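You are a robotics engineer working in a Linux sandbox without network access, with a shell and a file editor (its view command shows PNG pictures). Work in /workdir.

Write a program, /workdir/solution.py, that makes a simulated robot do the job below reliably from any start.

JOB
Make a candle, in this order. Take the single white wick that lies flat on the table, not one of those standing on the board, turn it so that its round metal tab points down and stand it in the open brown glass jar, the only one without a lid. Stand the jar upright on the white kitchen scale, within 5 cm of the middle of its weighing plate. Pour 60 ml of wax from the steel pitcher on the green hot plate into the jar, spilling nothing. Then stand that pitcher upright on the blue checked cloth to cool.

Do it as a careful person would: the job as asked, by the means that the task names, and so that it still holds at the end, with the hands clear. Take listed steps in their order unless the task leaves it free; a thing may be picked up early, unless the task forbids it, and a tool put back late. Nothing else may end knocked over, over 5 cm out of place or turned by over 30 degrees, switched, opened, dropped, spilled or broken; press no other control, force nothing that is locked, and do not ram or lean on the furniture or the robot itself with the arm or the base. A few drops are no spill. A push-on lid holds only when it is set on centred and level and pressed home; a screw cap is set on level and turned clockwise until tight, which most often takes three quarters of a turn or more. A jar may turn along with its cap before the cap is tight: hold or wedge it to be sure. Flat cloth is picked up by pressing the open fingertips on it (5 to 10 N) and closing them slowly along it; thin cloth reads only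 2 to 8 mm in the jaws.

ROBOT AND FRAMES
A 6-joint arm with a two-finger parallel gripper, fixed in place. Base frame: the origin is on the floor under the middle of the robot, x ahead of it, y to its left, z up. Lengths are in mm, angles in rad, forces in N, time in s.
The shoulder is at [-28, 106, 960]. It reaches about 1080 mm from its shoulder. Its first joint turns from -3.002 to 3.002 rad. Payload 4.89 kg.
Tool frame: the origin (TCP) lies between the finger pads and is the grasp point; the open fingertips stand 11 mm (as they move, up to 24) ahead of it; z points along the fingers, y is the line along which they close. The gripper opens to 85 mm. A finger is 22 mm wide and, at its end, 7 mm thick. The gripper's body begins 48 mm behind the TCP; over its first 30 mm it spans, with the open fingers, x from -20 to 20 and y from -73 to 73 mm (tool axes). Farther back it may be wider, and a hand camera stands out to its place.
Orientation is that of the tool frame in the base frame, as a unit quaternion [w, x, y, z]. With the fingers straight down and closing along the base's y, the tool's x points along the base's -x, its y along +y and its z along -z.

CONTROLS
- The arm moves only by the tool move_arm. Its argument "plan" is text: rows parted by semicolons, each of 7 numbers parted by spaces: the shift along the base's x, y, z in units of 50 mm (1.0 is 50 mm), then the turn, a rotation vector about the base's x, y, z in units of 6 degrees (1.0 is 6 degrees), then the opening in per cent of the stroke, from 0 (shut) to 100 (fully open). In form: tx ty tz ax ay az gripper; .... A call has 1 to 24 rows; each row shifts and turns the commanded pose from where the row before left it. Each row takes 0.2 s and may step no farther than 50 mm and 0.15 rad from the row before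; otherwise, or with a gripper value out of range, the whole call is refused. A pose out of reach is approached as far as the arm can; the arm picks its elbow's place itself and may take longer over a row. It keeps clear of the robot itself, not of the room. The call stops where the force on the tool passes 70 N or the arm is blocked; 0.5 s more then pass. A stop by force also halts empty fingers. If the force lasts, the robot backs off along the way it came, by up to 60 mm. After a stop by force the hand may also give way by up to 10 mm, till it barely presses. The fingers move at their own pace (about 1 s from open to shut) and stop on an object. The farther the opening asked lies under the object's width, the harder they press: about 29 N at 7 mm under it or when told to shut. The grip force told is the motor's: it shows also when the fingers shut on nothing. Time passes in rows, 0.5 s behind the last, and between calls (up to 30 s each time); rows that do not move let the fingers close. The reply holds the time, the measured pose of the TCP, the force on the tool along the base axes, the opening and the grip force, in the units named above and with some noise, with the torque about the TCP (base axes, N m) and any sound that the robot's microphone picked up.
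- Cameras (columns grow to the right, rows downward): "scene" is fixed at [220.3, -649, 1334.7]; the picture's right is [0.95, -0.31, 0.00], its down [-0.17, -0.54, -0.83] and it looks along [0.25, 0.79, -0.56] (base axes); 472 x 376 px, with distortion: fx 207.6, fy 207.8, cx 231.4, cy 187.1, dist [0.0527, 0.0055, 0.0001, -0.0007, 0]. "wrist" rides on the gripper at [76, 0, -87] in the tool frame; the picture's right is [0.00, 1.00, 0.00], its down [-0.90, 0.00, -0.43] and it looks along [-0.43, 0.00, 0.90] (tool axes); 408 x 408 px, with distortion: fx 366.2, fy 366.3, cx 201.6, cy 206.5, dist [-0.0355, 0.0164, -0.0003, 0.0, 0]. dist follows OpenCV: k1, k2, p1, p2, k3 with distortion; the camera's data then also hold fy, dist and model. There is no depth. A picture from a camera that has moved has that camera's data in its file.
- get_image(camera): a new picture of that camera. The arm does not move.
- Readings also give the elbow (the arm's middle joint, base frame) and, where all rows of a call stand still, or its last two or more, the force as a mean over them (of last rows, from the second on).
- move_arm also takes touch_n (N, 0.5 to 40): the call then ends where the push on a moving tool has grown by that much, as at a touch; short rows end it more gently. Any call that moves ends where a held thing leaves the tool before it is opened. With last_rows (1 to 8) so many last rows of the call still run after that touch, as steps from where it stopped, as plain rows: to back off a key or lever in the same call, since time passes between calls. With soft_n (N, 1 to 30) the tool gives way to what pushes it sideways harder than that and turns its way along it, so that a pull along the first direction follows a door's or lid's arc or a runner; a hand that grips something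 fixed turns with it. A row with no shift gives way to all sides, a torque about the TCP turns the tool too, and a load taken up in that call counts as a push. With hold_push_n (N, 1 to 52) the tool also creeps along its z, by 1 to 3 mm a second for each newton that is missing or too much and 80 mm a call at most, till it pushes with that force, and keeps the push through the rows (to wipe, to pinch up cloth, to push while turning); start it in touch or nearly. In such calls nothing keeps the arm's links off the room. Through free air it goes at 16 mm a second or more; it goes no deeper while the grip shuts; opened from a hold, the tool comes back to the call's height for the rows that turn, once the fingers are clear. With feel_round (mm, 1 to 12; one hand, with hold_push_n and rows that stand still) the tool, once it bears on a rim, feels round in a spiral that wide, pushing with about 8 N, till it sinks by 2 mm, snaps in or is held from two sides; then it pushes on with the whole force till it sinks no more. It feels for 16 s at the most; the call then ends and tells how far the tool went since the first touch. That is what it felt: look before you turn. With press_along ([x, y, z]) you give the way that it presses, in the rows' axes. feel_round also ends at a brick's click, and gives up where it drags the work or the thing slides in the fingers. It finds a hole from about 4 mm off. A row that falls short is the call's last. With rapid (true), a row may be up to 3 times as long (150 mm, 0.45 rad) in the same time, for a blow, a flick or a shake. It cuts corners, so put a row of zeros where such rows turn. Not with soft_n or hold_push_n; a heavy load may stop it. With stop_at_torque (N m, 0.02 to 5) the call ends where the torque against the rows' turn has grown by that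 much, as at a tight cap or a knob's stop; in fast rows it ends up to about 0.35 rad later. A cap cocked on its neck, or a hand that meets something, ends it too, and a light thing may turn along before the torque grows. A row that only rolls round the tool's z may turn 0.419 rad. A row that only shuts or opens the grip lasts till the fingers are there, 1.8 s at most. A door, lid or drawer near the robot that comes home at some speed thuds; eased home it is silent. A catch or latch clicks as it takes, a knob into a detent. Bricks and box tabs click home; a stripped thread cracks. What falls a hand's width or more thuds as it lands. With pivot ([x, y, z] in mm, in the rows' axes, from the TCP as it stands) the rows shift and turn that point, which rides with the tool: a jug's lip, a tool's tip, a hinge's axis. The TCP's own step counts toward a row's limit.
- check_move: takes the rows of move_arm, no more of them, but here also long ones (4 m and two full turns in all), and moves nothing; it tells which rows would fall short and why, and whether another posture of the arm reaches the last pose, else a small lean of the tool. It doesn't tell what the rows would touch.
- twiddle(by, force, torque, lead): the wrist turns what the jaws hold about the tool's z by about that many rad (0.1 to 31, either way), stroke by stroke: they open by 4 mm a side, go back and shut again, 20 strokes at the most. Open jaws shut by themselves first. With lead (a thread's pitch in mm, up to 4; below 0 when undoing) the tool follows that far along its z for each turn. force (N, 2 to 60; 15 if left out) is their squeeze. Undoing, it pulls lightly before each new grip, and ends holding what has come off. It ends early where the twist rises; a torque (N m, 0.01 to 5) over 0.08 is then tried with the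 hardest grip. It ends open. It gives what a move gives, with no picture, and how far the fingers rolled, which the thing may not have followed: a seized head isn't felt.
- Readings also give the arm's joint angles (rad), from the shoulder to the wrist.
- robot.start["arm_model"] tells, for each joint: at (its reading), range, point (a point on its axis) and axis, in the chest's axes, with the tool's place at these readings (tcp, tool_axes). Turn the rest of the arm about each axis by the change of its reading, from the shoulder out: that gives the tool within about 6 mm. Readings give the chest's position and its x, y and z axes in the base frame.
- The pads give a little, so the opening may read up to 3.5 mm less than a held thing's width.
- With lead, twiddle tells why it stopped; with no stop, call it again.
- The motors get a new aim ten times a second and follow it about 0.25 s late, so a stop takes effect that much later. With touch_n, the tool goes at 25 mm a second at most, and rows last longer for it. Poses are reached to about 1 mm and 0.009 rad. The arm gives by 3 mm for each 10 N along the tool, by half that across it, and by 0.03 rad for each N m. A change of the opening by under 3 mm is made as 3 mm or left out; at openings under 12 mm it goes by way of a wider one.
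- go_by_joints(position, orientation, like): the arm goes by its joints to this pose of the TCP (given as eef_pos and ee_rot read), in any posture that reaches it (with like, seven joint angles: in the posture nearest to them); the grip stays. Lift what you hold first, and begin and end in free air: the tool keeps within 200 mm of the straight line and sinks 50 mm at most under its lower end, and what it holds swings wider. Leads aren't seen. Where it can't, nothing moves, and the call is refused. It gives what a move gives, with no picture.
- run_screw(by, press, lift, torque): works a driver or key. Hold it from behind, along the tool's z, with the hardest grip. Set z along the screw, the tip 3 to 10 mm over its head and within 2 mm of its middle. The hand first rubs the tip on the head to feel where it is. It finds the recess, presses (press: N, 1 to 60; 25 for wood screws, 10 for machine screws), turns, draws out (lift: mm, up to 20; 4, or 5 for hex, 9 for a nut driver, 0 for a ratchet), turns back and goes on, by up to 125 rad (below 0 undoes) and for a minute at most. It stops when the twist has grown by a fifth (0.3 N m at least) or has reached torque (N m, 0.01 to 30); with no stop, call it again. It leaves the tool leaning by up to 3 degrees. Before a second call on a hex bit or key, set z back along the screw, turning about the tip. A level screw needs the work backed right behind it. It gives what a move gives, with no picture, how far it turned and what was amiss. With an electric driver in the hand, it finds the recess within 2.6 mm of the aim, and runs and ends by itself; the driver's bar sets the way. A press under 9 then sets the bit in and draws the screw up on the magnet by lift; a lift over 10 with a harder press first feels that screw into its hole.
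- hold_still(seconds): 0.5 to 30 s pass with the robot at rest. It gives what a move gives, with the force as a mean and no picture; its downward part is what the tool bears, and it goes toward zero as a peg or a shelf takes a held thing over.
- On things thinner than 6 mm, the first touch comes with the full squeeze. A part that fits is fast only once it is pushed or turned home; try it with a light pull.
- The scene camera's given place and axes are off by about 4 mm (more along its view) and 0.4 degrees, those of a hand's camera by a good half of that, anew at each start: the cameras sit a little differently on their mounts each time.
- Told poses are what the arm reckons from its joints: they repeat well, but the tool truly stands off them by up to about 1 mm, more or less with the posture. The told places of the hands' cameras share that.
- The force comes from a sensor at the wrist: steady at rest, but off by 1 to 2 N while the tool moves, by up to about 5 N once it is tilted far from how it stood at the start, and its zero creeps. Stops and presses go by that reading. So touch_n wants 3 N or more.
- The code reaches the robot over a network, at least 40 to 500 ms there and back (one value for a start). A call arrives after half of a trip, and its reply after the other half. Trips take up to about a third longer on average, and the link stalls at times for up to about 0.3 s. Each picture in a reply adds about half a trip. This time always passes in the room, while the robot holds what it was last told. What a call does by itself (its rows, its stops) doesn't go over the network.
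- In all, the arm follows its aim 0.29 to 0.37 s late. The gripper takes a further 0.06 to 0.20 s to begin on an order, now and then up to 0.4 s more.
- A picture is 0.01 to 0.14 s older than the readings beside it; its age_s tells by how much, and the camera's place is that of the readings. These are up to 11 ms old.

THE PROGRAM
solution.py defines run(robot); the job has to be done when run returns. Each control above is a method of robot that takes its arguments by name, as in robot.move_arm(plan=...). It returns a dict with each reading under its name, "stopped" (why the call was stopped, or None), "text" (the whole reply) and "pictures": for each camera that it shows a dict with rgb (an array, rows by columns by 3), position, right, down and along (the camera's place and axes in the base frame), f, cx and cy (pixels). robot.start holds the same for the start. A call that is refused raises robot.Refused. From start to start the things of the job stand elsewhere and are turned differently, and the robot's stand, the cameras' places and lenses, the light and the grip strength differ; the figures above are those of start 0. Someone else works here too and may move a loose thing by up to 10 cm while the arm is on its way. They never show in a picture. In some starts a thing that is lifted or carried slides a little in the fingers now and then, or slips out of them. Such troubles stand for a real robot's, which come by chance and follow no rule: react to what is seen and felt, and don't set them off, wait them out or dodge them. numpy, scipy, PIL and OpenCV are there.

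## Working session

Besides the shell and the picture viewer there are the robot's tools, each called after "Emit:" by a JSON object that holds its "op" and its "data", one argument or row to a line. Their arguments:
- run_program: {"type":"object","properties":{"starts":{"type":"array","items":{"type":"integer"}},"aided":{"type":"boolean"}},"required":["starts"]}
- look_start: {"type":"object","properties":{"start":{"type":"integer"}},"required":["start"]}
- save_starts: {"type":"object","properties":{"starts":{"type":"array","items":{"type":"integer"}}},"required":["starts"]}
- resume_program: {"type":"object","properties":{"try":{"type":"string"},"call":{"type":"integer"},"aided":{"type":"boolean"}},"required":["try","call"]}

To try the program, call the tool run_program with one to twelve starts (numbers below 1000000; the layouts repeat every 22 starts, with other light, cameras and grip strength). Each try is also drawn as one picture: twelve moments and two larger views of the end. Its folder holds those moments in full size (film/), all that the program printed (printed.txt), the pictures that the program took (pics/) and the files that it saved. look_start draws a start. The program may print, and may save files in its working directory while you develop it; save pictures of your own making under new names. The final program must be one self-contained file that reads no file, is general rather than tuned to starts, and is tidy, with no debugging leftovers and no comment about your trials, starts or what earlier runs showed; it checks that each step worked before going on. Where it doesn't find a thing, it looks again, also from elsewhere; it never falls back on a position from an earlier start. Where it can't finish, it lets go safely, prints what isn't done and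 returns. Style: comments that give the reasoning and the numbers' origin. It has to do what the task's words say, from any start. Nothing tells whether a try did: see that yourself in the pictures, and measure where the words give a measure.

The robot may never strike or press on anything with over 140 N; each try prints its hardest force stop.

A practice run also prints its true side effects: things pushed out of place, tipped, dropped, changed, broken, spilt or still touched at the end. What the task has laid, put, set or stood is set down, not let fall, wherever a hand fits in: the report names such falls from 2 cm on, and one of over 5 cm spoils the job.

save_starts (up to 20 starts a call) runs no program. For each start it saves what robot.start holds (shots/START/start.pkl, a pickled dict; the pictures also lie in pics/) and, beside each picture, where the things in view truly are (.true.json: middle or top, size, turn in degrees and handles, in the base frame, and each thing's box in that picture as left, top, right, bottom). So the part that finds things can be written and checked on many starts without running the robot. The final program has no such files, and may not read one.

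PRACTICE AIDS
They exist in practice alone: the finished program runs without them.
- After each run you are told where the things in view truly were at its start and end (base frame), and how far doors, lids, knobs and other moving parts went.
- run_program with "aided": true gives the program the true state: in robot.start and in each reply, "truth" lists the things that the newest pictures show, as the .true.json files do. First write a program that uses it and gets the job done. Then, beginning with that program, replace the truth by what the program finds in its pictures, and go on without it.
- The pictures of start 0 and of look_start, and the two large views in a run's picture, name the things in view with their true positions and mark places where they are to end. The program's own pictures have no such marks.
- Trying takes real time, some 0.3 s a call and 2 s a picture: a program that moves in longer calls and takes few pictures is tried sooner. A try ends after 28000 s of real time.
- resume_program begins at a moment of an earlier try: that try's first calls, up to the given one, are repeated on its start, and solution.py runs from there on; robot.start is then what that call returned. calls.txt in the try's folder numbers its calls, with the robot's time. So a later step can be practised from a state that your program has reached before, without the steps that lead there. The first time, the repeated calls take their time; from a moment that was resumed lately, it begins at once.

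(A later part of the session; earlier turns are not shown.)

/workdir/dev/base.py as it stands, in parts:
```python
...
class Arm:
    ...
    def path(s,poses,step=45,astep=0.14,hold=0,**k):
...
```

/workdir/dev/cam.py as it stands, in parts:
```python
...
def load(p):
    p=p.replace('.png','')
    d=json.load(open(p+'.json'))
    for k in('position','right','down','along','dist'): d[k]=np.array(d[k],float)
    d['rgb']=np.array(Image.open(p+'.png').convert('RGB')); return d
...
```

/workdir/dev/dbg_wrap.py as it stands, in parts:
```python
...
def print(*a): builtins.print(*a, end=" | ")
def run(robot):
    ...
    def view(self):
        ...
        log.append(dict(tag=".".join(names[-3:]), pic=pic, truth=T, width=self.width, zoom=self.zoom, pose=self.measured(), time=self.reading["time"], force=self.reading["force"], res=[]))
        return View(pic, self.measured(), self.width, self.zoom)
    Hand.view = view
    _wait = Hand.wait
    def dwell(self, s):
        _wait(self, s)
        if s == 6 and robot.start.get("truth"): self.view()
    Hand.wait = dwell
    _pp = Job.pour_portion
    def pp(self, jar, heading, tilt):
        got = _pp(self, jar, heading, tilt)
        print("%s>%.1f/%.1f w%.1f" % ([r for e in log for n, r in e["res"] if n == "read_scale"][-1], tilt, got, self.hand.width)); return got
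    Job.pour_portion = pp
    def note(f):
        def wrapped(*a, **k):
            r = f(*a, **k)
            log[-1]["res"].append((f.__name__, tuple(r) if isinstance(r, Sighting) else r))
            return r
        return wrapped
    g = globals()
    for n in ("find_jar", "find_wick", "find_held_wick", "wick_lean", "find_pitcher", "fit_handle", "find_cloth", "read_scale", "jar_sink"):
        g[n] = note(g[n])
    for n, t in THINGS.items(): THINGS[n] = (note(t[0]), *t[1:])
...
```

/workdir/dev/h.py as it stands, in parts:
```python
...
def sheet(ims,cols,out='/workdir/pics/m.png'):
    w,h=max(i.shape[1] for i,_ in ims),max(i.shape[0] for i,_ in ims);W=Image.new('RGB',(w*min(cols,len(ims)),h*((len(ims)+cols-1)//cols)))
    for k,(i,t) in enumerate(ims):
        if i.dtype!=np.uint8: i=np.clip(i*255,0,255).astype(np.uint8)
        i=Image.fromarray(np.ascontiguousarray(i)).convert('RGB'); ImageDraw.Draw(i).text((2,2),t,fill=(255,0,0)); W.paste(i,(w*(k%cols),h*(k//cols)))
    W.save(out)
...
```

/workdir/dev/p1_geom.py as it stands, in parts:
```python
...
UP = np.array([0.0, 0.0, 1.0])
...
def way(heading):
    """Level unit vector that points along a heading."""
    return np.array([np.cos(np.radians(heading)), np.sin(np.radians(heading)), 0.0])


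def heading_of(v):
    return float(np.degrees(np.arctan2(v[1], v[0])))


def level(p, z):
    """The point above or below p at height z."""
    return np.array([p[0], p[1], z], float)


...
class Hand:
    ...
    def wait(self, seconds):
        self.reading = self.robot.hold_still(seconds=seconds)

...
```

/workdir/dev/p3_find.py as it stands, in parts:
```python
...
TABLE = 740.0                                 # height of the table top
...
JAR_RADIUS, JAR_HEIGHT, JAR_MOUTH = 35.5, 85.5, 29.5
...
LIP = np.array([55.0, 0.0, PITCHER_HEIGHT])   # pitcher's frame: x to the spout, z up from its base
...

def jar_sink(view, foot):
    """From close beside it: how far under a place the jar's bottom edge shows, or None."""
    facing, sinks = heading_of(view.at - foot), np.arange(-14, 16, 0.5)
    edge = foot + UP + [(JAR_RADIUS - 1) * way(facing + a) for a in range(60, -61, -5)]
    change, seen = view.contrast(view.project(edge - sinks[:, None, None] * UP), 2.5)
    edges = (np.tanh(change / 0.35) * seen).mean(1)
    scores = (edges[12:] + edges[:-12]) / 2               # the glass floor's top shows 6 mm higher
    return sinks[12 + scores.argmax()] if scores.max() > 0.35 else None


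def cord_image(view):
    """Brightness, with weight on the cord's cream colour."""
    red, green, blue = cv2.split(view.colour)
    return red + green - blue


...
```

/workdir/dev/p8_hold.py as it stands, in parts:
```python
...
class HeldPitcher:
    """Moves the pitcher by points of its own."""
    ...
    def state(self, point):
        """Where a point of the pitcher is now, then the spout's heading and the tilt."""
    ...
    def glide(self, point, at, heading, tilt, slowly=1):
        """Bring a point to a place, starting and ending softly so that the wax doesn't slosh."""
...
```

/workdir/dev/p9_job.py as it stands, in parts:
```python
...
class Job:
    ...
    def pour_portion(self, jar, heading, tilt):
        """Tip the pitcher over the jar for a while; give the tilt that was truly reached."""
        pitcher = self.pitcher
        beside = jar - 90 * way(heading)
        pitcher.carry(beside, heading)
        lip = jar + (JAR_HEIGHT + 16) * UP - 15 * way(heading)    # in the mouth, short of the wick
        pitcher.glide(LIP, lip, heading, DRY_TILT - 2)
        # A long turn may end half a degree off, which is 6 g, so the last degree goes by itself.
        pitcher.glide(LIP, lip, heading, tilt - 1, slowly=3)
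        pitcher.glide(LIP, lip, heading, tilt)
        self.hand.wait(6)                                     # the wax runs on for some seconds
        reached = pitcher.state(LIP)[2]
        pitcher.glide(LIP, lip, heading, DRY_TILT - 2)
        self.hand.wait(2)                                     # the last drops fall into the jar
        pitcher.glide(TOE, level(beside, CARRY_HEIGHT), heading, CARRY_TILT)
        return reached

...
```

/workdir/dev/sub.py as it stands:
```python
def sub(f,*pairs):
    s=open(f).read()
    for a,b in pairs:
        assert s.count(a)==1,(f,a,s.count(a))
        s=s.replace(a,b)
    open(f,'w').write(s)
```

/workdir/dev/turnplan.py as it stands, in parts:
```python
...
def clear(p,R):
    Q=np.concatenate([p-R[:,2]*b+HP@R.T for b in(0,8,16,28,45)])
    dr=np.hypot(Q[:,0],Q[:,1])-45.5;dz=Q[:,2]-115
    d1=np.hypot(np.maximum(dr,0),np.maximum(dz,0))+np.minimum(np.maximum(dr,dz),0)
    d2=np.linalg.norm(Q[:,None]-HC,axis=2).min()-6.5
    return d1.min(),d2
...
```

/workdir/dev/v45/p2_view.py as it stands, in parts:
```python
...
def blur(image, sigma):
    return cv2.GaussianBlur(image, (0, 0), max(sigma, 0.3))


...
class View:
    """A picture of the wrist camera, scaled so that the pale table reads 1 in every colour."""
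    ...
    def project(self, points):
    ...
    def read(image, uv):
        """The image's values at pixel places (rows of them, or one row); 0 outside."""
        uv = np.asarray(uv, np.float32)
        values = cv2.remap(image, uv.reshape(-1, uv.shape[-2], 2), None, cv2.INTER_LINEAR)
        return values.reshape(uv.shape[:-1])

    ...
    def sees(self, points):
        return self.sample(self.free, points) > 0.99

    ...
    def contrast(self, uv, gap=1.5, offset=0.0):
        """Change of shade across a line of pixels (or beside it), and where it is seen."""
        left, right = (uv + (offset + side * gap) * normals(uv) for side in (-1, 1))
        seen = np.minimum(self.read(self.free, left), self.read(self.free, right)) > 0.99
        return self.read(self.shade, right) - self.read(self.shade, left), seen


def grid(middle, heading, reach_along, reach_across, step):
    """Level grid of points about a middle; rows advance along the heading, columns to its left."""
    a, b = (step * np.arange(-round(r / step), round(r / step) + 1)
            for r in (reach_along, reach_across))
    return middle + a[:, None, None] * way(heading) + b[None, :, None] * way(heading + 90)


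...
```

View /workdir/pics/m.png

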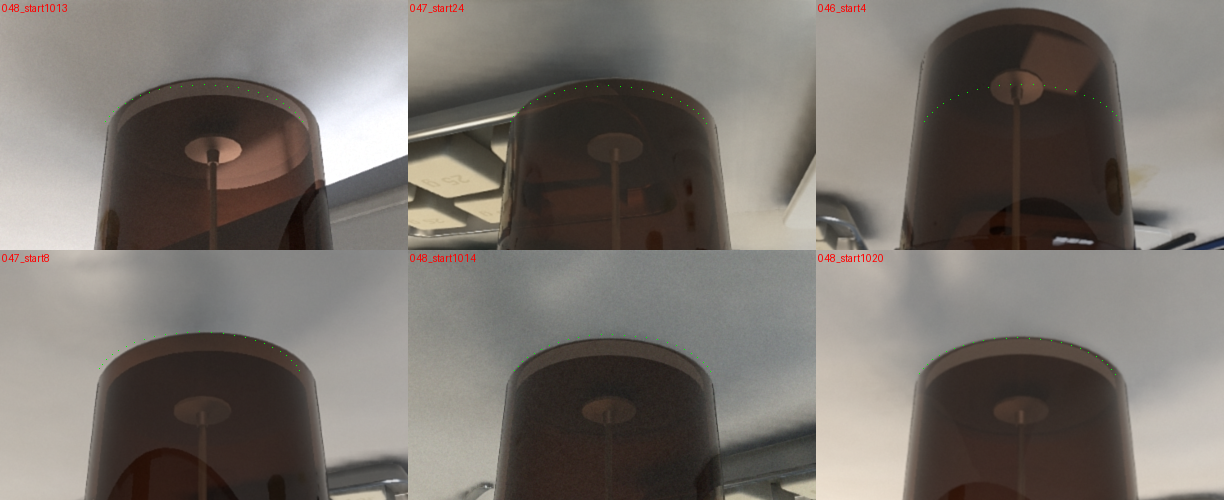

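View /workdir/runs/048_start1014/film.png

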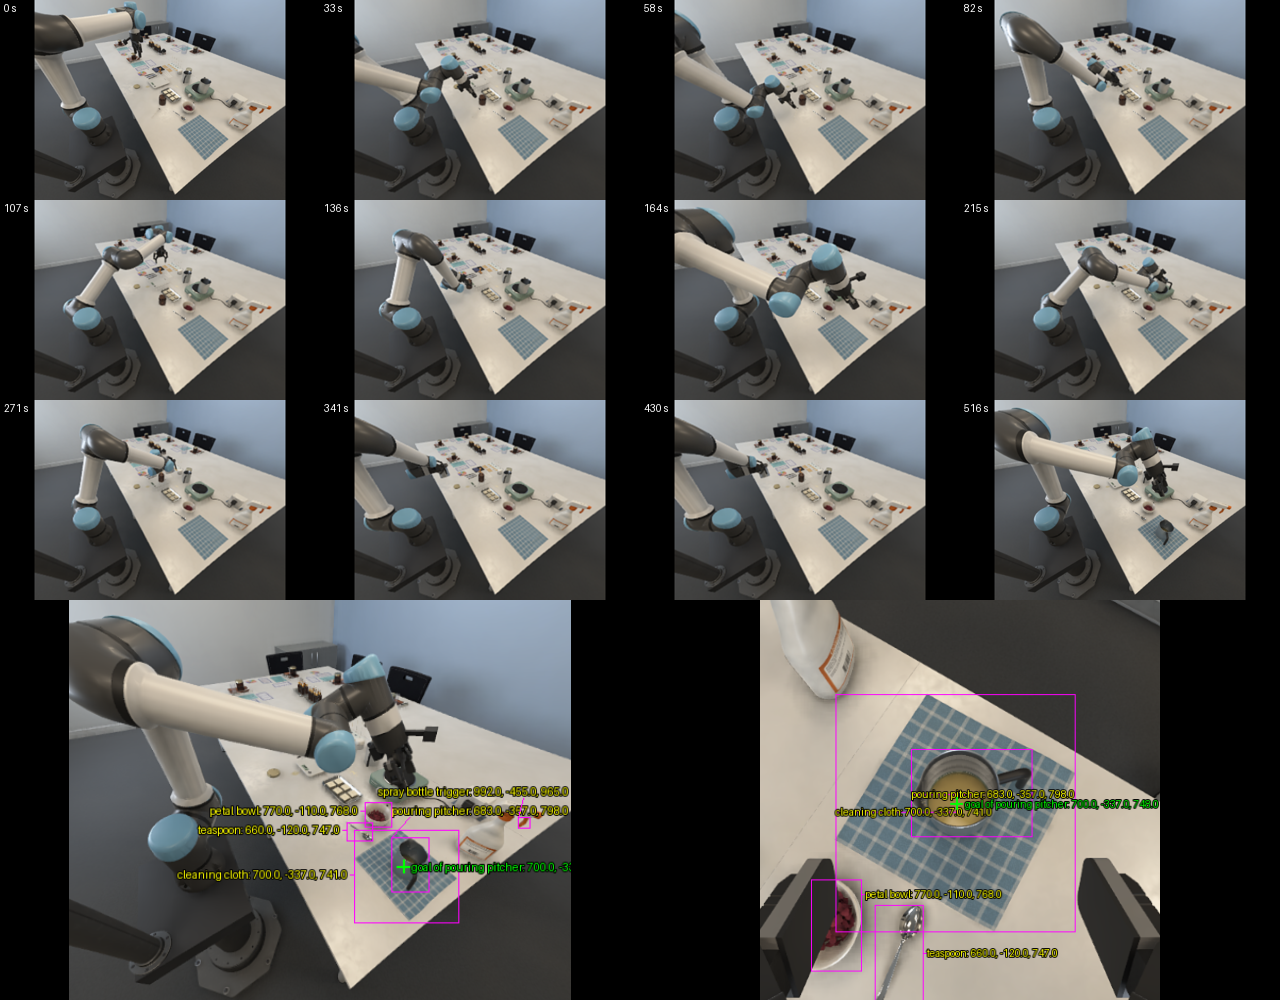

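```bash
cd /workdir; python - <<'E'
exec(open('dev/sub.py').read())
s=open('dev/p3_find.py').read()
a=s.index("def jar_sink"); b=s.index("def cord_image")
s=s[:a]+'''def jar_sink(view, foot):
    """From close beside it: how far under a place the jar's bottom edge shows, or None."""
    facing, sinks = heading_of(view.at - foot), np.arange(-14, 16, 0.5)
    edge = foot + UP + [(JAR_RADIUS - 1) * way(facing + a) for a in range(60, -61, -5)]
    shifts = [[aside * way(facing + 90) - sink * UP for aside in range(-5, 6)] for sink in sinks]
    change, seen = view.contrast(view.project(edge + np.array(shifts)[:, :, None]), 2.5)
    edges = (np.tanh(change / 0.35) * seen).mean(-1)
    scores = (edges[11:] + edges[:-11]).max(1) / 2        # the glass floor's top shows 5.5 mm higher
    return sinks[11 + scores.argmax()] if scores.max() > 0.37 else None


'''+s[b:]
open('dev/p3_find.py','w').write(s)
sub('dev/p9_job.py',
('''        # A long turn may end half a degree off, which is 6 g, so the last degree goes by itself.
        pitcher.glide(LIP, lip, heading, tilt - 1, slowly=3)
        pitcher.glide(LIP, lip, heading, tilt)
        self.hand.wait(6)  ''','''        pitcher.glide(LIP, lip, heading, tilt - 0.7, slowly=3)
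        for _ in range(4):                                    # a move may end 0.5 degrees (6 g) off
            pitcher.glide(LIP, lip, heading, tilt)
            if abs(pitcher.state(LIP)[2] - tilt) < 0.15:
                break
        self.hand.wait(6)  '''))
sub('dev/dbg_wrap.py',
('''    _pp = Job.pour_portion
''','''    _pp = Job.pour_portion
    _gl = HeldPitcher.glide; seq = []
    def gl(self, point, at, heading, tilt, slowly=1):
        _gl(self, point, at, heading, tilt, slowly)
        if tilt > 50: seq.append("%+.2f" % (self.state(LIP)[2] - tilt))
    HeldPitcher.glide = gl
'''),
('''tilt, got, self.hand.width)); return got''','''tilt, got, self.hand.width), *seq); seq.clear(); return got'''))
E
sed 's/return sinks\[11 + scores.argmax()\] if scores.max() > 0.37 else None/return "%.1f(%.2f)"%(sinks[11 + scores.argmax()],scores.max())/' dev/p3_find.py > /tmp/p3.py
cat > dev/t33.py <<'E'
exec(open('/workdir/dev/h.py').read()); exec(open('/tmp/p3.py').read())
for d in sys.argv[1:]:
  L=pickle.load(open('/workdir/runs/'+d+'/data.pkl','rb'))
  print(d,*[jar_sink(View(e['pic'],e['pose'],e['width'],e['zoom']),e['pose'][0]-55*UP) for e in L if 'sink' in e['tag']])
E
python dev/t33.py 046_start4 046_start22 047_start8 047_start23 047_start24 047_start25 048_start1013 048_start1014 048_start1020; ls -d runs/*start14; python - <<'E'
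import pickle,glob,numpy as np
out=[]
for n in range(40):
    s=pickle.load(open('/workdir/shots/%d/start.pkl'%n,'rb'))
    w=s['pictures']['wrist']['rgb']; c=s['pictures']['scene']['rgb']
    out.append('%d:%d/%d'%(n,np.percentile(w.min(2),80),np.percentile(c.min(2),90)))
print(*out)
E
```

```text
046_start4 2.0(0.80) -1.0(0.24) 2.5(0.80) 2.5(0.77) 2.0(0.78) 3.0(0.78)
046_start22 -1.0(0.79) -1.0(0.75) -1.5(0.75)
047_start8 -0.5(0.78) -0.5(0.75) -2.0(0.79) -2.0(0.76) -0.5(0.79) -1.0(0.76) -1.5(0.80) -2.0(0.77) -2.0(0.80) -2.5(0.76) -2.0(0.80) -2.0(0.76) -0.5(0.79) 15.5(0.23) -1.0(0.79) -1.5(0.77) -1.5(0.77) 0.5(0.77) 0.0(0.73)
047_start23 -2.0(0.77) -2.5(0.74) -0.5(0.79) -0.5(0.74) -1.5(0.78) -1.0(0.73) -1.0(0.74) -1.0(0.72) -1.0(0.72) -0.5(0.67) -1.0(0.65)
047_start24 1.0(0.77) 0.5(0.75) 2.5(0.73) 3.0(0.63) 2.5(0.56) 2.0(0.59)
047_start25 -1.0(0.79) -1.0(0.78) 0.5(0.75) 0.5(0.69) 1.0(0.47) 0.5(0.60) 0.5(0.64)
048_start1013 2.0(0.78)
048_start1014 -1.0(0.78) -1.5(0.75) -1.5(0.72) -2.0(0.74) -0.5(0.75) -1.0(0.73) -0.5(0.72) -1.0(0.73)
048_start1020 0.0(0.78) 0.0(0.76) 0.5(0.76) 0.0(0.76) 0.5(0.75) 0.0(0.73) 0.5(0.73)
runs/019_start14
runs/035_start14
0:157/176 1:183/181 2:194/195 3:179/166 4:169/209 5:174/168 6:183/182 7:170/183 8:169/202 9:195/193 10:186/188 11:193/197 12:189/186 13:181/172 14:255/171 15:157/187 16:161/180 17:185/170 18:164/189 19:162/187 20:188/190 21:157/168 22:191/170 23:212/182 24:182/183 25:190/181 26:173/182 27:178/196 28:192/197 29:173/192 30:185/193 31:223/227 32:173/191 33:183/194 34:180/174 35:185/183 36:152/169 37:157/177 38:175/177 39:177/214
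```

```bash
cd /workdir; python - <<'E'
import pickle
L=pickle.load(open('/workdir/runs/019_start14/data.pkl','rb'))
print([(k,e['tag']) for k,e in enumerate(L)])
E
python - <<'E'
exec(open('/workdir/dev/h.py').read())
L=pickle.load(open('/workdir/runs/019_start14/data.pkl','rb'))
sheet([(cv2.resize(e['pic']['rgb'],None,fx=.62,fy=.62,interpolation=cv2.INTER_AREA),'%d %s'%(k,e['tag'])) for k,e in enumerate(L)][:24],6)
E
```

```text
[(0, 'survey0'), (1, 'survey1'), (2, 'survey2'), (3, 'survey3'), (4, 'survey4'), (5, 'jar_top'), (6, 'wick_top'), (7, 'wick_pre0'), (8, 'wick_top'), (9, 'wick_pre'), (10, 'wick_grip'), (11, 'wick_held'), (12, 'jar_wick_far'), (13, 'jar_wick_above'), (14, 'wick_touch'), (15, 'wick_stood'), (16, 'jar_wick_top'), (17, 'scale_top'), (18, 'jar_pre'), (19, 'jar_grip'), (20, 'jar_held'), (21, 'jar_over'), (22, 'jar_down'), (23, 'jar_left'), (24, 'scale_jar'), (25, 'pitcher_top'), (26, 'pinch_pre'), (27, 'pinch_held'), (28, 'pitcher_top'), (29, 'handle_pre'), (30, 'handle_grip'), (31, 'handle_held'), (32, 'pour_near'), (33, 'pour36'), (34, 'pour40'), (35, 'pour46'), (36, 'pour48'), (37, 'pour50'), (38, 'pour52'), (39, 'pour54'), (40, 'pour56'), (41, 'pour58'), (42, 'pour60'), (43, 'pour61'), (44, 'pour63'), (45, 'pour64'), (46, 'poured'), (47, 'cloth_far'), (48, 'cloth_near'), (49, 'cloth_touch'), (50, 'cloth_down')]
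```

View /workdir/pics/m.png

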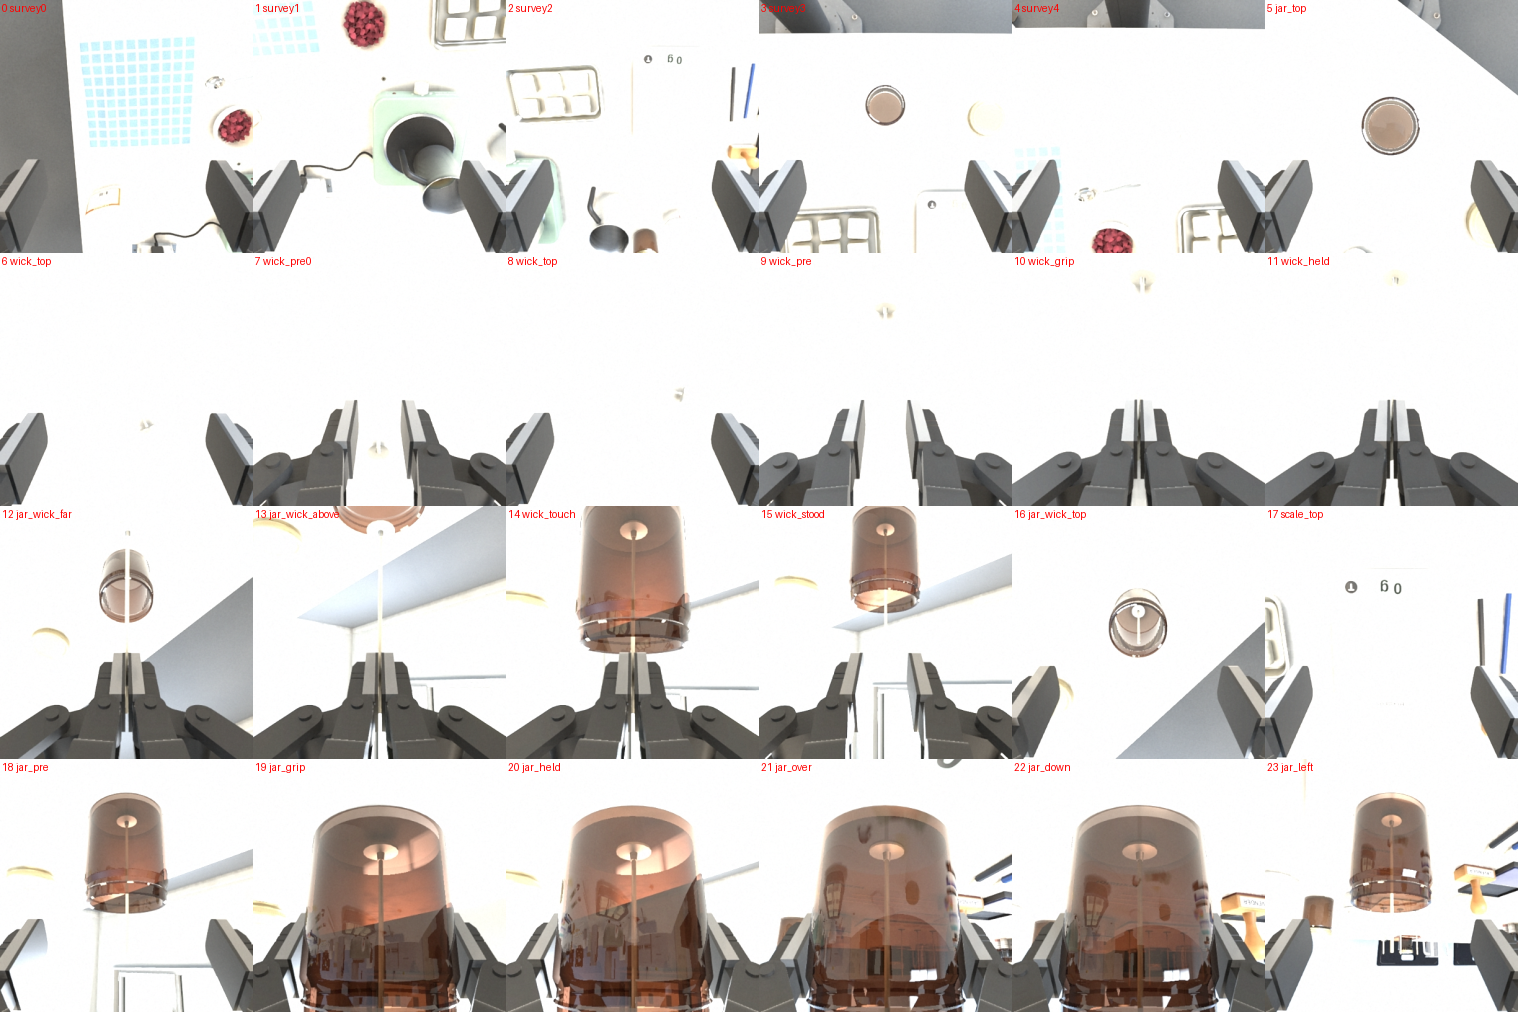

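```bash
cd /workdir; cat > dev/t34.py <<'E'
exec(open('/workdir/dev/h.py').read())
ims=[]
for d,ks in (('019_start14',(3,4,6,7,8,9)),('035_start14',range(0,83))):
  L=pickle.load(open('/workdir/runs/'+d+'/data.pkl','rb')); n=0
  for k in ks:
    e=L[k]; t=e['truth'].get('waxed wick')
    if not t: continue
    v=View(e['pic'],e['pose'],e['width']); c=np.array(t['centre']); h=t['yaw']
    tab=level(c+59*way(h+90),TABLE+5)
    if not v.sees(tab[None])[0]: continue
    n+=1
    if n>6: break
    pts=grid(tab,h+90,30,30,0.25); uv=v.project(pts).astype(np.float32)
    im=cv2.remap(e['pic']['rgb'],uv,None,cv2.INTER_LINEAR).astype(float)
    ims.append((np.clip((im-175)/80,0,1),'%s %d d%.0f'%(d[:3],k,np.linalg.norm(v.at-tab))))
    print(d,k,c,h,t.get('tilt'))
sheet(ims,6)
E
python dev/t34.py
```

```text
019_start14 3 [445. 106. 745.] -90.0 94
019_start14 4 [445. 106. 745.] -90.0 94
019_start14 6 [445. 106. 745.] -90.0 94
019_start14 8 [446. 106. 745.] -40.0 94
019_start14 9 [446. 106. 745.] -40.0 94
035_start14 0 [445. 106. 745.] -90.0 94
035_start14 1 [445. 106. 745.] -90.0 94
035_start14 7 [445. 106. 745.] -90.0 94
035_start14 17 [445. 106. 745.] -90.0 94
035_start14 18 [445. 106. 745.] -90.0 94
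035_start14 26 [445. 106. 745.] -90.0 94
```

View /workdir/pics/m.png

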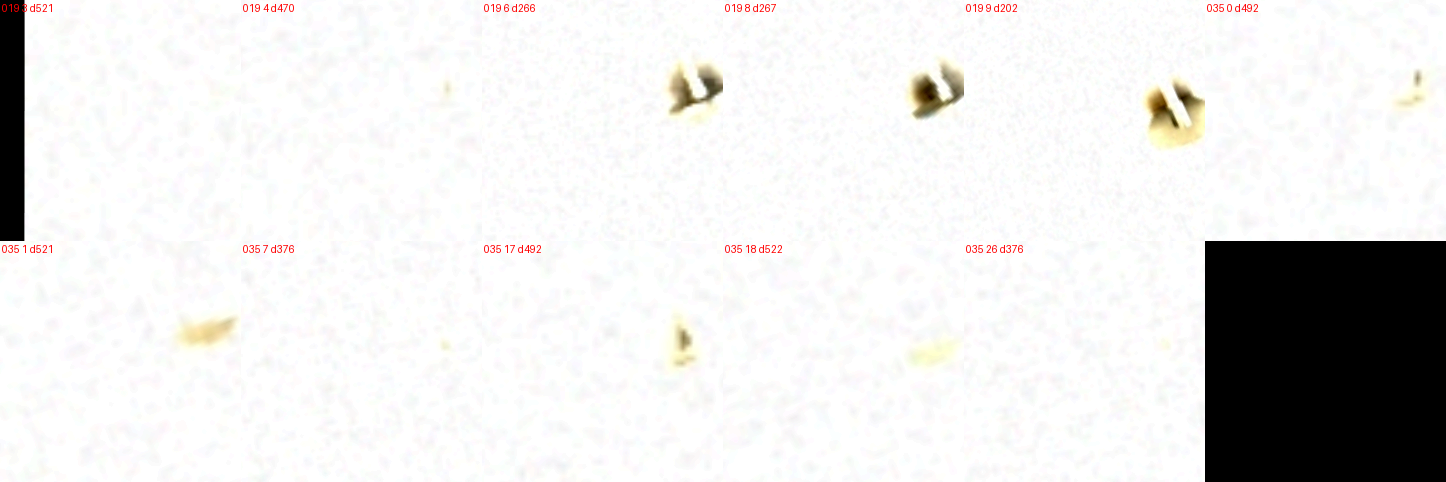

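Emit:
{"op": "save_starts", "data": {
  "starts": [2000,2001,2002,2003,2004,2005,2006,2007,2008,2009,2010,2011,2012,2013,2014,2015,2016,2017,2018,2019]
}}

```text
shots/2000: start.pkl, pics/000_scene.true.json, pics/000_wrist.true.json
shots/2001: start.pkl, pics/000_scene.true.json, pics/000_wrist.true.json
shots/2002: start.pkl, pics/000_scene.true.json, pics/000_wrist.true.json
shots/2003: start.pkl, pics/000_scene.true.json, pics/000_wrist.true.json
shots/2004: start.pkl, pics/000_scene.true.json, pics/000_wrist.true.json
shots/2005: start.pkl, pics/000_scene.true.json, pics/000_wrist.true.json
shots/2006: start.pkl, pics/000_scene.true.json, pics/000_wrist.true.json
shots/2007: start.pkl, pics/000_scene.true.json, pics/000_wrist.true.json
shots/2008: start.pkl, pics/000_scene.true.json, pics/000_wrist.true.json
shots/2009: start.pkl, pics/000_scene.true.json, pics/000_wrist.true.json
shots/2010: start.pkl, pics/000_scene.true.json, pics/000_wrist.true.json
shots/2011: start.pkl, pics/000_scene.true.json, pics/000_wrist.true.json
shots/2012: start.pkl, pics/000_scene.true.json, pics/000_wrist.true.json
shots/2013: start.pkl, pics/000_scene.true.json, pics/000_wrist.true.json
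shots/2014: start.pkl, pics/000_scene.true.json, pics/000_wrist.true.json
shots/2015: start.pkl, pics/000_scene.true.json, pics/000_wrist.true.json
shots/2016: start.pkl, pics/000_scene.true.json, pics/000_wrist.true.json
shots/2017: start.pkl, pics/000_scene.true.json, pics/000_wrist.true.json
shots/2018: start.pkl, pics/000_scene.true.json, pics/000_wrist.true.json
shots/2019: start.pkl, pics/000_scene.true.json, pics/000_wrist.true.json
```

```bash
cd /workdir; cat > dev/t35.py <<'E'
import pickle,glob,numpy as np,cv2,os
out=[]
for n in sorted(int(os.path.basename(d)) for d in glob.glob('/workdir/shots/*')):
    if n<2000: continue
    s=pickle.load(open('/workdir/shots/%d/start.pkl'%n,'rb'))
    w=s['pictures']['wrist']['rgb']; g=w.astype(np.float32).mean(2)
    out.append('%d:%d/n%.1f'%(n,np.percentile(w.min(2),80),1.48*np.median(abs(g-cv2.blur(g,(5,5))))))
print(*out)
E
python dev/t35.py
```

```text
2000:144/n2.1 2001:180/n1.9 2002:179/n2.5 2003:174/n1.8 2004:237/n1.0 2005:190/n1.6 2006:162/n0.9 2007:171/n1.2 2008:164/n1.9 2009:180/n1.9 2010:187/n1.5 2011:161/n1.3 2012:201/n1.9 2013:186/n3.1 2014:184/n1.4 2015:154/n0.9 2016:160/n2.6 2017:188/n1.3 2018:172/n2.6 2019:204/n2.0
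```

Emit:
{"op": "save_starts", "data": {
  "starts": [2020,2021,2022,2023,2024,2025,2026,2027,2028,2029,2030,2031,2032,2033,2034,2035,2036,2037,2038,2039]
}}

```text
shots/2020: start.pkl, pics/000_scene.true.json, pics/000_wrist.true.json
shots/2021: start.pkl, pics/000_scene.true.json, pics/000_wrist.true.json
shots/2022: start.pkl, pics/000_scene.true.json, pics/000_wrist.true.json
shots/2023: start.pkl, pics/000_scene.true.json, pics/000_wrist.true.json
shots/2024: start.pkl, pics/000_scene.true.json, pics/000_wrist.true.json
shots/2025: start.pkl, pics/000_scene.true.json, pics/000_wrist.true.json
shots/2026: start.pkl, pics/000_scene.true.json, pics/000_wrist.true.json
shots/2027: start.pkl, pics/000_scene.true.json, pics/000_wrist.true.json
shots/2028: start.pkl, pics/000_scene.true.json, pics/000_wrist.true.json
shots/2029: start.pkl, pics/000_scene.true.json, pics/000_wrist.true.json
shots/2030: start.pkl, pics/000_scene.true.json, pics/000_wrist.true.json
shots/2031: start.pkl, pics/000_scene.true.json, pics/000_wrist.true.json
shots/2032: start.pkl, pics/000_scene.true.json, pics/000_wrist.true.json
shots/2033: start.pkl, pics/000_scene.true.json, pics/000_wrist.true.json
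shots/2034: start.pkl, pics/000_scene.true.json, pics/000_wrist.true.json
shots/2035: start.pkl, pics/000_scene.true.json, pics/000_wrist.true.json
shots/2036: start.pkl, pics/000_scene.true.json, pics/000_wrist.true.json
shots/2037: start.pkl, pics/000_scene.true.json, pics/000_wrist.true.json
shots/2038: start.pkl, pics/000_scene.true.json, pics/000_wrist.true.json
shots/2039: start.pkl, pics/000_scene.true.json, pics/000_wrist.true.json
```

Emit:
{"op": "save_starts", "data": {
  "starts": [2040,2041,2042,2043,2044,2045,2046,2047,2048,2049,2050,2051,2052,2053,2054,2055,2056,2057,2058,2059]
}}

```text
shots/2040: start.pkl, pics/000_scene.true.json, pics/000_wrist.true.json
shots/2041: start.pkl, pics/000_scene.true.json, pics/000_wrist.true.json
shots/2042: start.pkl, pics/000_scene.true.json, pics/000_wrist.true.json
shots/2043: start.pkl, pics/000_scene.true.json, pics/000_wrist.true.json
shots/2044: start.pkl, pics/000_scene.true.json, pics/000_wrist.true.json
shots/2045: start.pkl, pics/000_scene.true.json, pics/000_wrist.true.json
shots/2046: start.pkl, pics/000_scene.true.json, pics/000_wrist.true.json
shots/2047: start.pkl, pics/000_scene.true.json, pics/000_wrist.true.json
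shots/2048: start.pkl, pics/000_scene.true.json, pics/000_wrist.true.json
shots/2049: start.pkl, pics/000_scene.true.json, pics/000_wrist.true.json
shots/2050: start.pkl, pics/000_scene.true.json, pics/000_wrist.true.json
shots/2051: start.pkl, pics/000_scene.true.json, pics/000_wrist.true.json
shots/2052: start.pkl, pics/000_scene.true.json, pics/000_wrist.true.json
shots/2053: start.pkl, pics/000_scene.true.json, pics/000_wrist.true.json
shots/2054: start.pkl, pics/000_scene.true.json, pics/000_wrist.true.json
shots/2055: start.pkl, pics/000_scene.true.json, pics/000_wrist.true.json
shots/2056: start.pkl, pics/000_scene.true.json, pics/000_wrist.true.json
shots/2057: start.pkl, pics/000_scene.true.json, pics/000_wrist.true.json
shots/2058: start.pkl, pics/000_scene.true.json, pics/000_wrist.true.json
shots/2059: start.pkl, pics/000_scene.true.json, pics/000_wrist.true.json
```

```bash
cd /workdir; python dev/t35.py | cut -d' ' -f21-
```

```text
2020:185/n1.2 2021:192/n2.7 2022:180/n2.5 2023:185/n1.1 2024:182/n1.7 2025:184/n1.4 2026:177/n1.0 2027:205/n1.3 2028:199/n2.7 2029:164/n1.2 2030:147/n2.5 2031:151/n1.2 2032:160/n2.5 2033:200/n2.8 2034:189/n1.1 2035:177/n1.7 2036:209/n1.4 2037:164/n1.7 2038:169/n1.6 2039:188/n2.7 2040:179/n1.9 2041:166/n2.6 2042:135/n1.5 2043:194/n1.0 2044:188/n2.1 2045:177/n1.6 2046:187/n2.7 2047:181/n1.6 2048:217/n1.2 2049:159/n1.8 2050:156/n1.4 2051:174/n1.9 2052:165/n1.7 2053:187/n0.8 2054:172/n2.2 2055:162/n1.2 2056:179/n2.3 2057:224/n1.1 2058:185/n1.8 2059:204/n1.7
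```

```bash
cd /workdir; sed -i '/self.glare = /d' dev/p2_view.py; sh dev/build.sh; awk 'length>100{print FILENAME": "FNR": "$0}' dev/p*.py; python -m pyflakes solution.py 2>&1 | head; python - <<'E'
import re,collections
s=open('/workdir/solution.py').read()
c=collections.Counter(re.findall(r'[A-Za-z_]\w*',s))
print([n for n in re.findall(r'def (\w+)',s)+re.findall(r'\b[A-Z][A-Z_]+\b',s) if c[n]==1])
E
sed -n '/The jar -----/,$p' dev/p9_job.py
```

```text
1467 ../solution.py
dev/p1_geom.py: 153: FLIP_HEIGHT = 1100.0                          # a joint move may sag 50 mm; all things end below 1010
dev/p1_geom.py: 179:         return np.array(self.reading["eef_pos"], float), Rotation.from_quat([x, y, z, w]).as_matrix()
dev/p1_geom.py: 233:         q_from, q_to = (self.model.joints(*pose, self.flipped) for pose in ((self.p, self.rot), (p, rot)))
dev/p1_geom.py: 237:         pace = max(max(np.linalg.norm(b[0] - a[0]) / 42, np.linalg.norm(turn_between(a[1], b[1])) / 7.5)
dev/p3_find.py: 100:     scores = (edges[11:] + edges[:-11]).max(1) / 2        # the glass floor's top shows 5.5 mm higher
dev/p4_pitcher.py: 89:             x = least_squares(lambda x: np.r_[(weight * ((edges(x) - edge) * across).sum(-1)).ravel(),
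dev/p5_scale.py: 29:         |        |        |        |        |        |        |        |   .    |   .    |  ....  |"""
dev/p5_scale.py: 38:     points = grid(scale.at - DISPLAY_TO_PAN * way(scale.heading), scale.heading + 180, 24, 42, FONT_STEP)
dev/p8_hold.py: 77:         """A picture with a place in its upper right quarter, clear of the handle and the fingers."""
dev/p9_job.py: 91:             return wick_grip(middle - (WICK_FREE - WICK_LENGTH / 2) * way(heading), heading, WICK_LEAN)
dev/p9_job.py: 130:             self.room(wick_grip(wick.at, heading + t * turn, 0), 200) for t in np.linspace(0, 1, 9)))
dev/p9_job.py: 152:         return max(bearing + np.arange(-90, 91, 10), key=lambda h: ease(h) - 0.002 * abs(h - bearing))
dev/p9_job.py: 172:             """Pose with the cord plumb and the tab, as the camera sees it, over the jar's middle."""
dev/p9_job.py: 369:                 limit = tilt + 8                              # from now on each step has to add some
python3.13: No module named pyflakes
['INTER_LINEAR', 'JAR_MOUTH', 'INTER_CUBIC', 'TM_CCOEFF_NORMED', 'MORPH_CLOSE']
    # ----- The jar -----

    def jar_to_scale(self):
        scale, _ = self.locate("scale")
        for _ in range(5):
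            jar, _ = self.locate("jar")
            if apart(jar.at, scale.at) < 30 or self.move_jar(jar.at, scale):
                break
        self.check_jar()

    def take_jar(self, jar):
        hand = self.hand
        rot = attitude(self.jar_heading(jar), JAR_LEAN)
        grip = jar + JAR_GRIP_HEIGHT * UP
        hand.travel(grip - 100 * rot[:, 2], rot, TABLE + 220)
        again = find_jar(hand.view(), jar)
        if again is None or apart(again.at, jar) > 16:
            raise Trouble("the jar is no longer where it was")
        # From here the camera tells well how far the jar stands to the side, but not how far off.
        hand.move(grip + rot[:, 1] * ((again.at - jar) @ rot[:, 1]), speed=70)
        self.grip("jar", 62, 74)
        self.put_back = self.set_jar_down

    def set_jar_down(self):
        hand = self.hand
        if not hand.lower(hand.p[2] - TABLE - JAR_GRIP_HEIGHT + 8, touch=4):
            raise Trouble("the jar met nothing to stand on")
        self.eyes.known["jar"] = Sighting(level(hand.p, TABLE), 0.0, 1.0)
        self.put_back = None
        hand.set_opening(STROKE)
        hand.back_off(100)

    def move_jar(self, jar, scale):
        """Carry it to the scale by the scale's free front; tell if it got there.

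        Smooth glass may slide in the jaws and would then hit the scale's edge.  So it goes low
        and in short steps up to that edge, and is set down for a new grip if it has begun to sink.
        """
        hand = self.hand
        goal, front = (level(scale.at + ahead * way(scale.heading), PAN + JAR_CLEARANCE)
                       for ahead in (JAR_BEYOND_MIDDLE, -EDGE_TO_PAN - JAR_RADIUS - 12))
        start = level(jar, goal[2])
        if jar[2] == PAN:
            front = start
        lengths = np.cumsum([0, apart(start, front), apart(front, goal)])
        headings = self.jar_heading(jar), self.jar_heading(goal)

        def pose(length):
            foot = np.array([np.interp(length, lengths, c) for c in zip(start, front, goal)])
            heading = np.interp(length, lengths[::2], headings)
            return foot + JAR_GRIP_HEIGHT * UP, attitude(heading, JAR_LEAN)

        def sink():
            return jar_sink(hand.view(), hand.p - JAR_GRIP_HEIGHT * UP)

        self.take_jar(jar)
        start, seat = level(hand.p, start[2]), sink()
        for length in np.linspace(0, lengths[1], int(np.ceil(lengths[1] / 55)) + 1):
            hand.move(*pose(length), speed=55)
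            if seat is not None and ((now := sink()) is None or now > seat + 4):
                self.set_jar_down()
                return False
        hand.follow([pose(lengths[1] + t * (lengths[2] - lengths[1])) for t in eased(14)])
        self.set_jar_down()
        return True

    def check_jar(self):
        """See that the jar stands near the plate's middle, wick in it; give the weight shown."""
        scale, view = self.locate("scale")
        grams = read_scale(view, scale)
        jar, view = self.locate("jar")
        # A jar on its side fits the upright outline by two thirds at best.
        if apart(jar.at, scale.at) > 42 or jar.score < 0.72 or not grams:
            raise Trouble("the jar does not stand near the middle of the scale")
        if self.empty_grams is None and wick_lean(view, jar.at) is None:
            raise Trouble("the wick is not in the jar")
        self.grams = grams

    # ----- The pitcher -----

    def spout_heading(self, at):
        """The arm has most room when the level hand points 15 degrees right of straight out."""
        return heading_of(at - self.model.base) + 75

    def take_pitcher(self):
        hand = self.hand
        for _ in range(5):
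            pitcher, _ = self.locate("pitcher")
            upright = tipped(pitcher.heading, 0)
            p, rot = handle_grip(pitcher.at + upright @ TOP_BAR, upright)
            before = p - (70 + HANDLE_DEPTH) * rot[:, 2]
            wanted = self.spout_heading(pitcher.at)
            if abs(wrap(pitcher.heading - wanted)) < 35 and self.model.slack(
                    [(at, rot) for at in (p, level(p, HIGH), level(before, FLIP_HEIGHT))],
                    flipped=True) > 2 * SAFE_SLACK:
                break
            self.turn_pitcher(pitcher, wanted)
        else:
            raise Trouble("the pitcher's handle could not be turned to the hand")
        hand.opening = HANDLE_OPENING
        hand.travel(before, rot, HIGH, flipped=True)
        x = fit_handle(hand.view(), pitcher.at, pitcher.heading)
        if x is None or np.abs(x).max() > 12:
            raise Trouble("the pitcher is no longer where it was")
        # From here the camera tells well where the handle is to the side, but not how far off.
        aside = x[0] * way(pitcher.heading)
        hand.shift(aside)
        if hand.move(p + aside, speed=25, touch=5):
            raise Trouble("the fingers met the pitcher")
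        self.grip("pitcher's handle", 7, 16)
        self.pitcher = held = HeldPitcher(hand)
        self.put_back = lambda: held.set_down(pitcher.at + aside, pitcher.heading)
        hand.shift(15 * UP, speed=15)

    def turn_pitcher(self, pitcher, wanted):
        """Pinch the rim, lift the pitcher a little, and turn its spout towards a heading."""
        hand = self.hand
        goal = pitcher.at
        if pitcher.at[2] == PLATE:
            plate = self.eyes.known["hot plate"].at
            goal = plate - 15 * way(heading_of(plate - self.model.base))
        plans = []
        for side in (1, -1):
            starts, ends = ([h for h in range(-60, 61, 5)
                             if self.room(rim_pinch(at, h, side), 50) > SAFE_SLACK]
                            for at in (pitcher.at, goal))
            # The pinch has to stay clear of the spout and of the handle.
            plans += [(abs(wrap(wanted - pitcher.heading - end + start))
                       + 0.02 * (abs(start) + abs(end)), side, start, end)
                      for start, end in product(starts, ends)
                      if 50 < abs(wrap(start + 90 * side - pitcher.heading)) < 135]
        if not plans:
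            raise Trouble("the pitcher's rim lies out of reach")
        _, side, start, end = min(plans)
        p, rot = rim_pinch(pitcher.at, start, side)
        hand.opening = 32
        hand.travel(p + 40 * UP, rot, HIGH)
        if hand.move(p, speed=25, touch=4):
            raise Trouble("the fingers met the pitcher's rim")
        self.grip("pitcher's rim", 3, 9)
        self.put_back = lambda: hand.lower(12, touch=5)
        hand.shift(5 * UP, speed=15)
        hand.follow([rim_pinch(pitcher.at + t * (goal - pitcher.at) + 5 * UP,
                               start + t * (end - start), side)
                     for t in np.linspace(0, 1, abs(end - start) // 4 + 6)[1:]])
        hand.lower(9, touch=5)
        hand.set_opening(32)
        self.put_back = None
        self.eyes.known["pitcher"] = pitcher._replace(at=goal)
        hand.shift(40 * UP, speed=60)

    # ----- The wax -----

    def pour(self):
        """Pour in portions, and read the scale in between: the tipped hand can't see it."""
        if self.grams is None:
            self.jar_to_scale()
        grams, self.grams = self.grams, None
        if self.empty_grams is None:
            self.empty_grams = grams
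        goal = self.empty_grams + WAX_ML * WAX_DENSITY
        jar = self.eyes.known["jar"].at
        heading, tilt, limit = self.spout_heading(jar), DRY_TILT, 72.0
        self.locate("cloth")                                  # while the hand is still free
        self.take_pitcher()
        grams = self.weigh(jar, heading, grams)
        while grams < goal - 2:
            # What stays in the pitcher depends on the tilt alone, so each step adds at most
            # so many grams, and the steps close in on the goal from below.
            tilt += np.clip((goal - grams) / GRAMS_PER_DEGREE, 0.2, 4.0)
            if tilt > limit:
                raise Hopeless("no more wax reaches the jar")
            tilt = self.pour_portion(jar, heading, tilt)
            before, grams = grams, self.weigh(jar, heading, grams)
            if grams > before + 2:
                limit = tilt + 8                              # from now on each step has to add some
        poured = grams - self.empty_grams
        print(f"Poured {poured} g of wax, which is {poured / WAX_DENSITY:.0f} ml.")

    def weigh(self, jar, heading, before):
        """Read the scale past the held pitcher, and see that the jar still stands in its place."""
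        scale = self.eyes.known["scale"]
        for distance in (395, 375, 425):
            view = self.pitcher.look_past(scale.at - DISPLAY_TO_PAN * way(scale.heading),
                                          heading - 10, distance)
            grams, again = read_scale(view, scale), find_jar(view, jar)
            if again and grams and -3 <= grams - before <= 90:
                # From so low, the jar's distance is far less sure than its bearing.
                off = spin([0, 0, -heading_of(jar - view.at)]) @ (again.at - jar)
                if abs(off[0]) < 26 and abs(off[1]) < 14:
                    return grams
        raise Trouble("the jar and its weight are not as they were")

    def pour_portion(self, jar, heading, tilt):
        """Tip the pitcher over the jar for a while; give the tilt that was truly reached."""
        pitcher = self.pitcher
        beside = jar - 90 * way(heading)
        pitcher.carry(beside, heading)
        lip = jar + (JAR_HEIGHT + 16) * UP - 15 * way(heading)    # in the mouth, short of the wick
        pitcher.glide(LIP, lip, heading, DRY_TILT - 2)
        pitcher.glide(LIP, lip, heading, tilt - 0.7, slowly=3)
        for _ in range(4):                                    # a move may end 0.5 degrees (6 g) off
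            pitcher.glide(LIP, lip, heading, tilt)
            if abs(pitcher.state(LIP)[2] - tilt) < 0.15:
                break
        self.hand.wait(6)                                     # the wax runs on for some seconds
        reached = pitcher.state(LIP)[2]
        pitcher.glide(LIP, lip, heading, DRY_TILT - 2)
        self.hand.wait(2)                                     # the last drops fall into the jar
        pitcher.glide(TOE, level(beside, CARRY_HEIGHT), heading, CARRY_TILT)
        return reached

    def pitcher_to_cloth(self):
        if self.pitcher is None:
            cloth, _ = self.locate("cloth")
            if apart(self.locate("pitcher")[0].at, cloth.at) < 80:
                return
            self.take_pitcher()
        cloth = self.eyes.known["cloth"].at
        heading = self.spout_heading(cloth)
        self.pitcher.set_down(cloth + UP, heading)
        self.put_back = None
        self.eyes.known["pitcher"] = Sighting(cloth + UP, heading, 1.0)
        self.let_go()
        cloth, view = self.locate("cloth")
        standing = find_pitcher(view, cloth.at + UP)
        if standing is None or apart(standing.at, cloth.at) > 80:
            raise Trouble("the pitcher does not stand on the cloth")


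def run(robot):
    job = Job(robot)
    steps = [("stand the wick in the jar", job.stand_wick),
             ("stand the jar on the scale", job.jar_to_scale),
             ("pour 60 ml of wax", job.pour),
             ("stand the pitcher on the cloth", job.pitcher_to_cloth)]
    troubles = 0
    while steps and troubles < 3:
        try:
            steps[0][1]()
            steps, troubles = steps[1:], 0
        except (Trouble, robot.Refused) as trouble:
            print(f"Trouble ({steps[0][0]}): {trouble}")
            troubles += 3 if isinstance(trouble, Hopeless) else 1
            try:
                job.let_go()
            except (Trouble, robot.Refused) as trouble:
                print(f"The hand could not get clear: {trouble}")
                break
    print("Not done: " + "; ".join(name for name, _ in steps) if steps else "The candle is made.")
```

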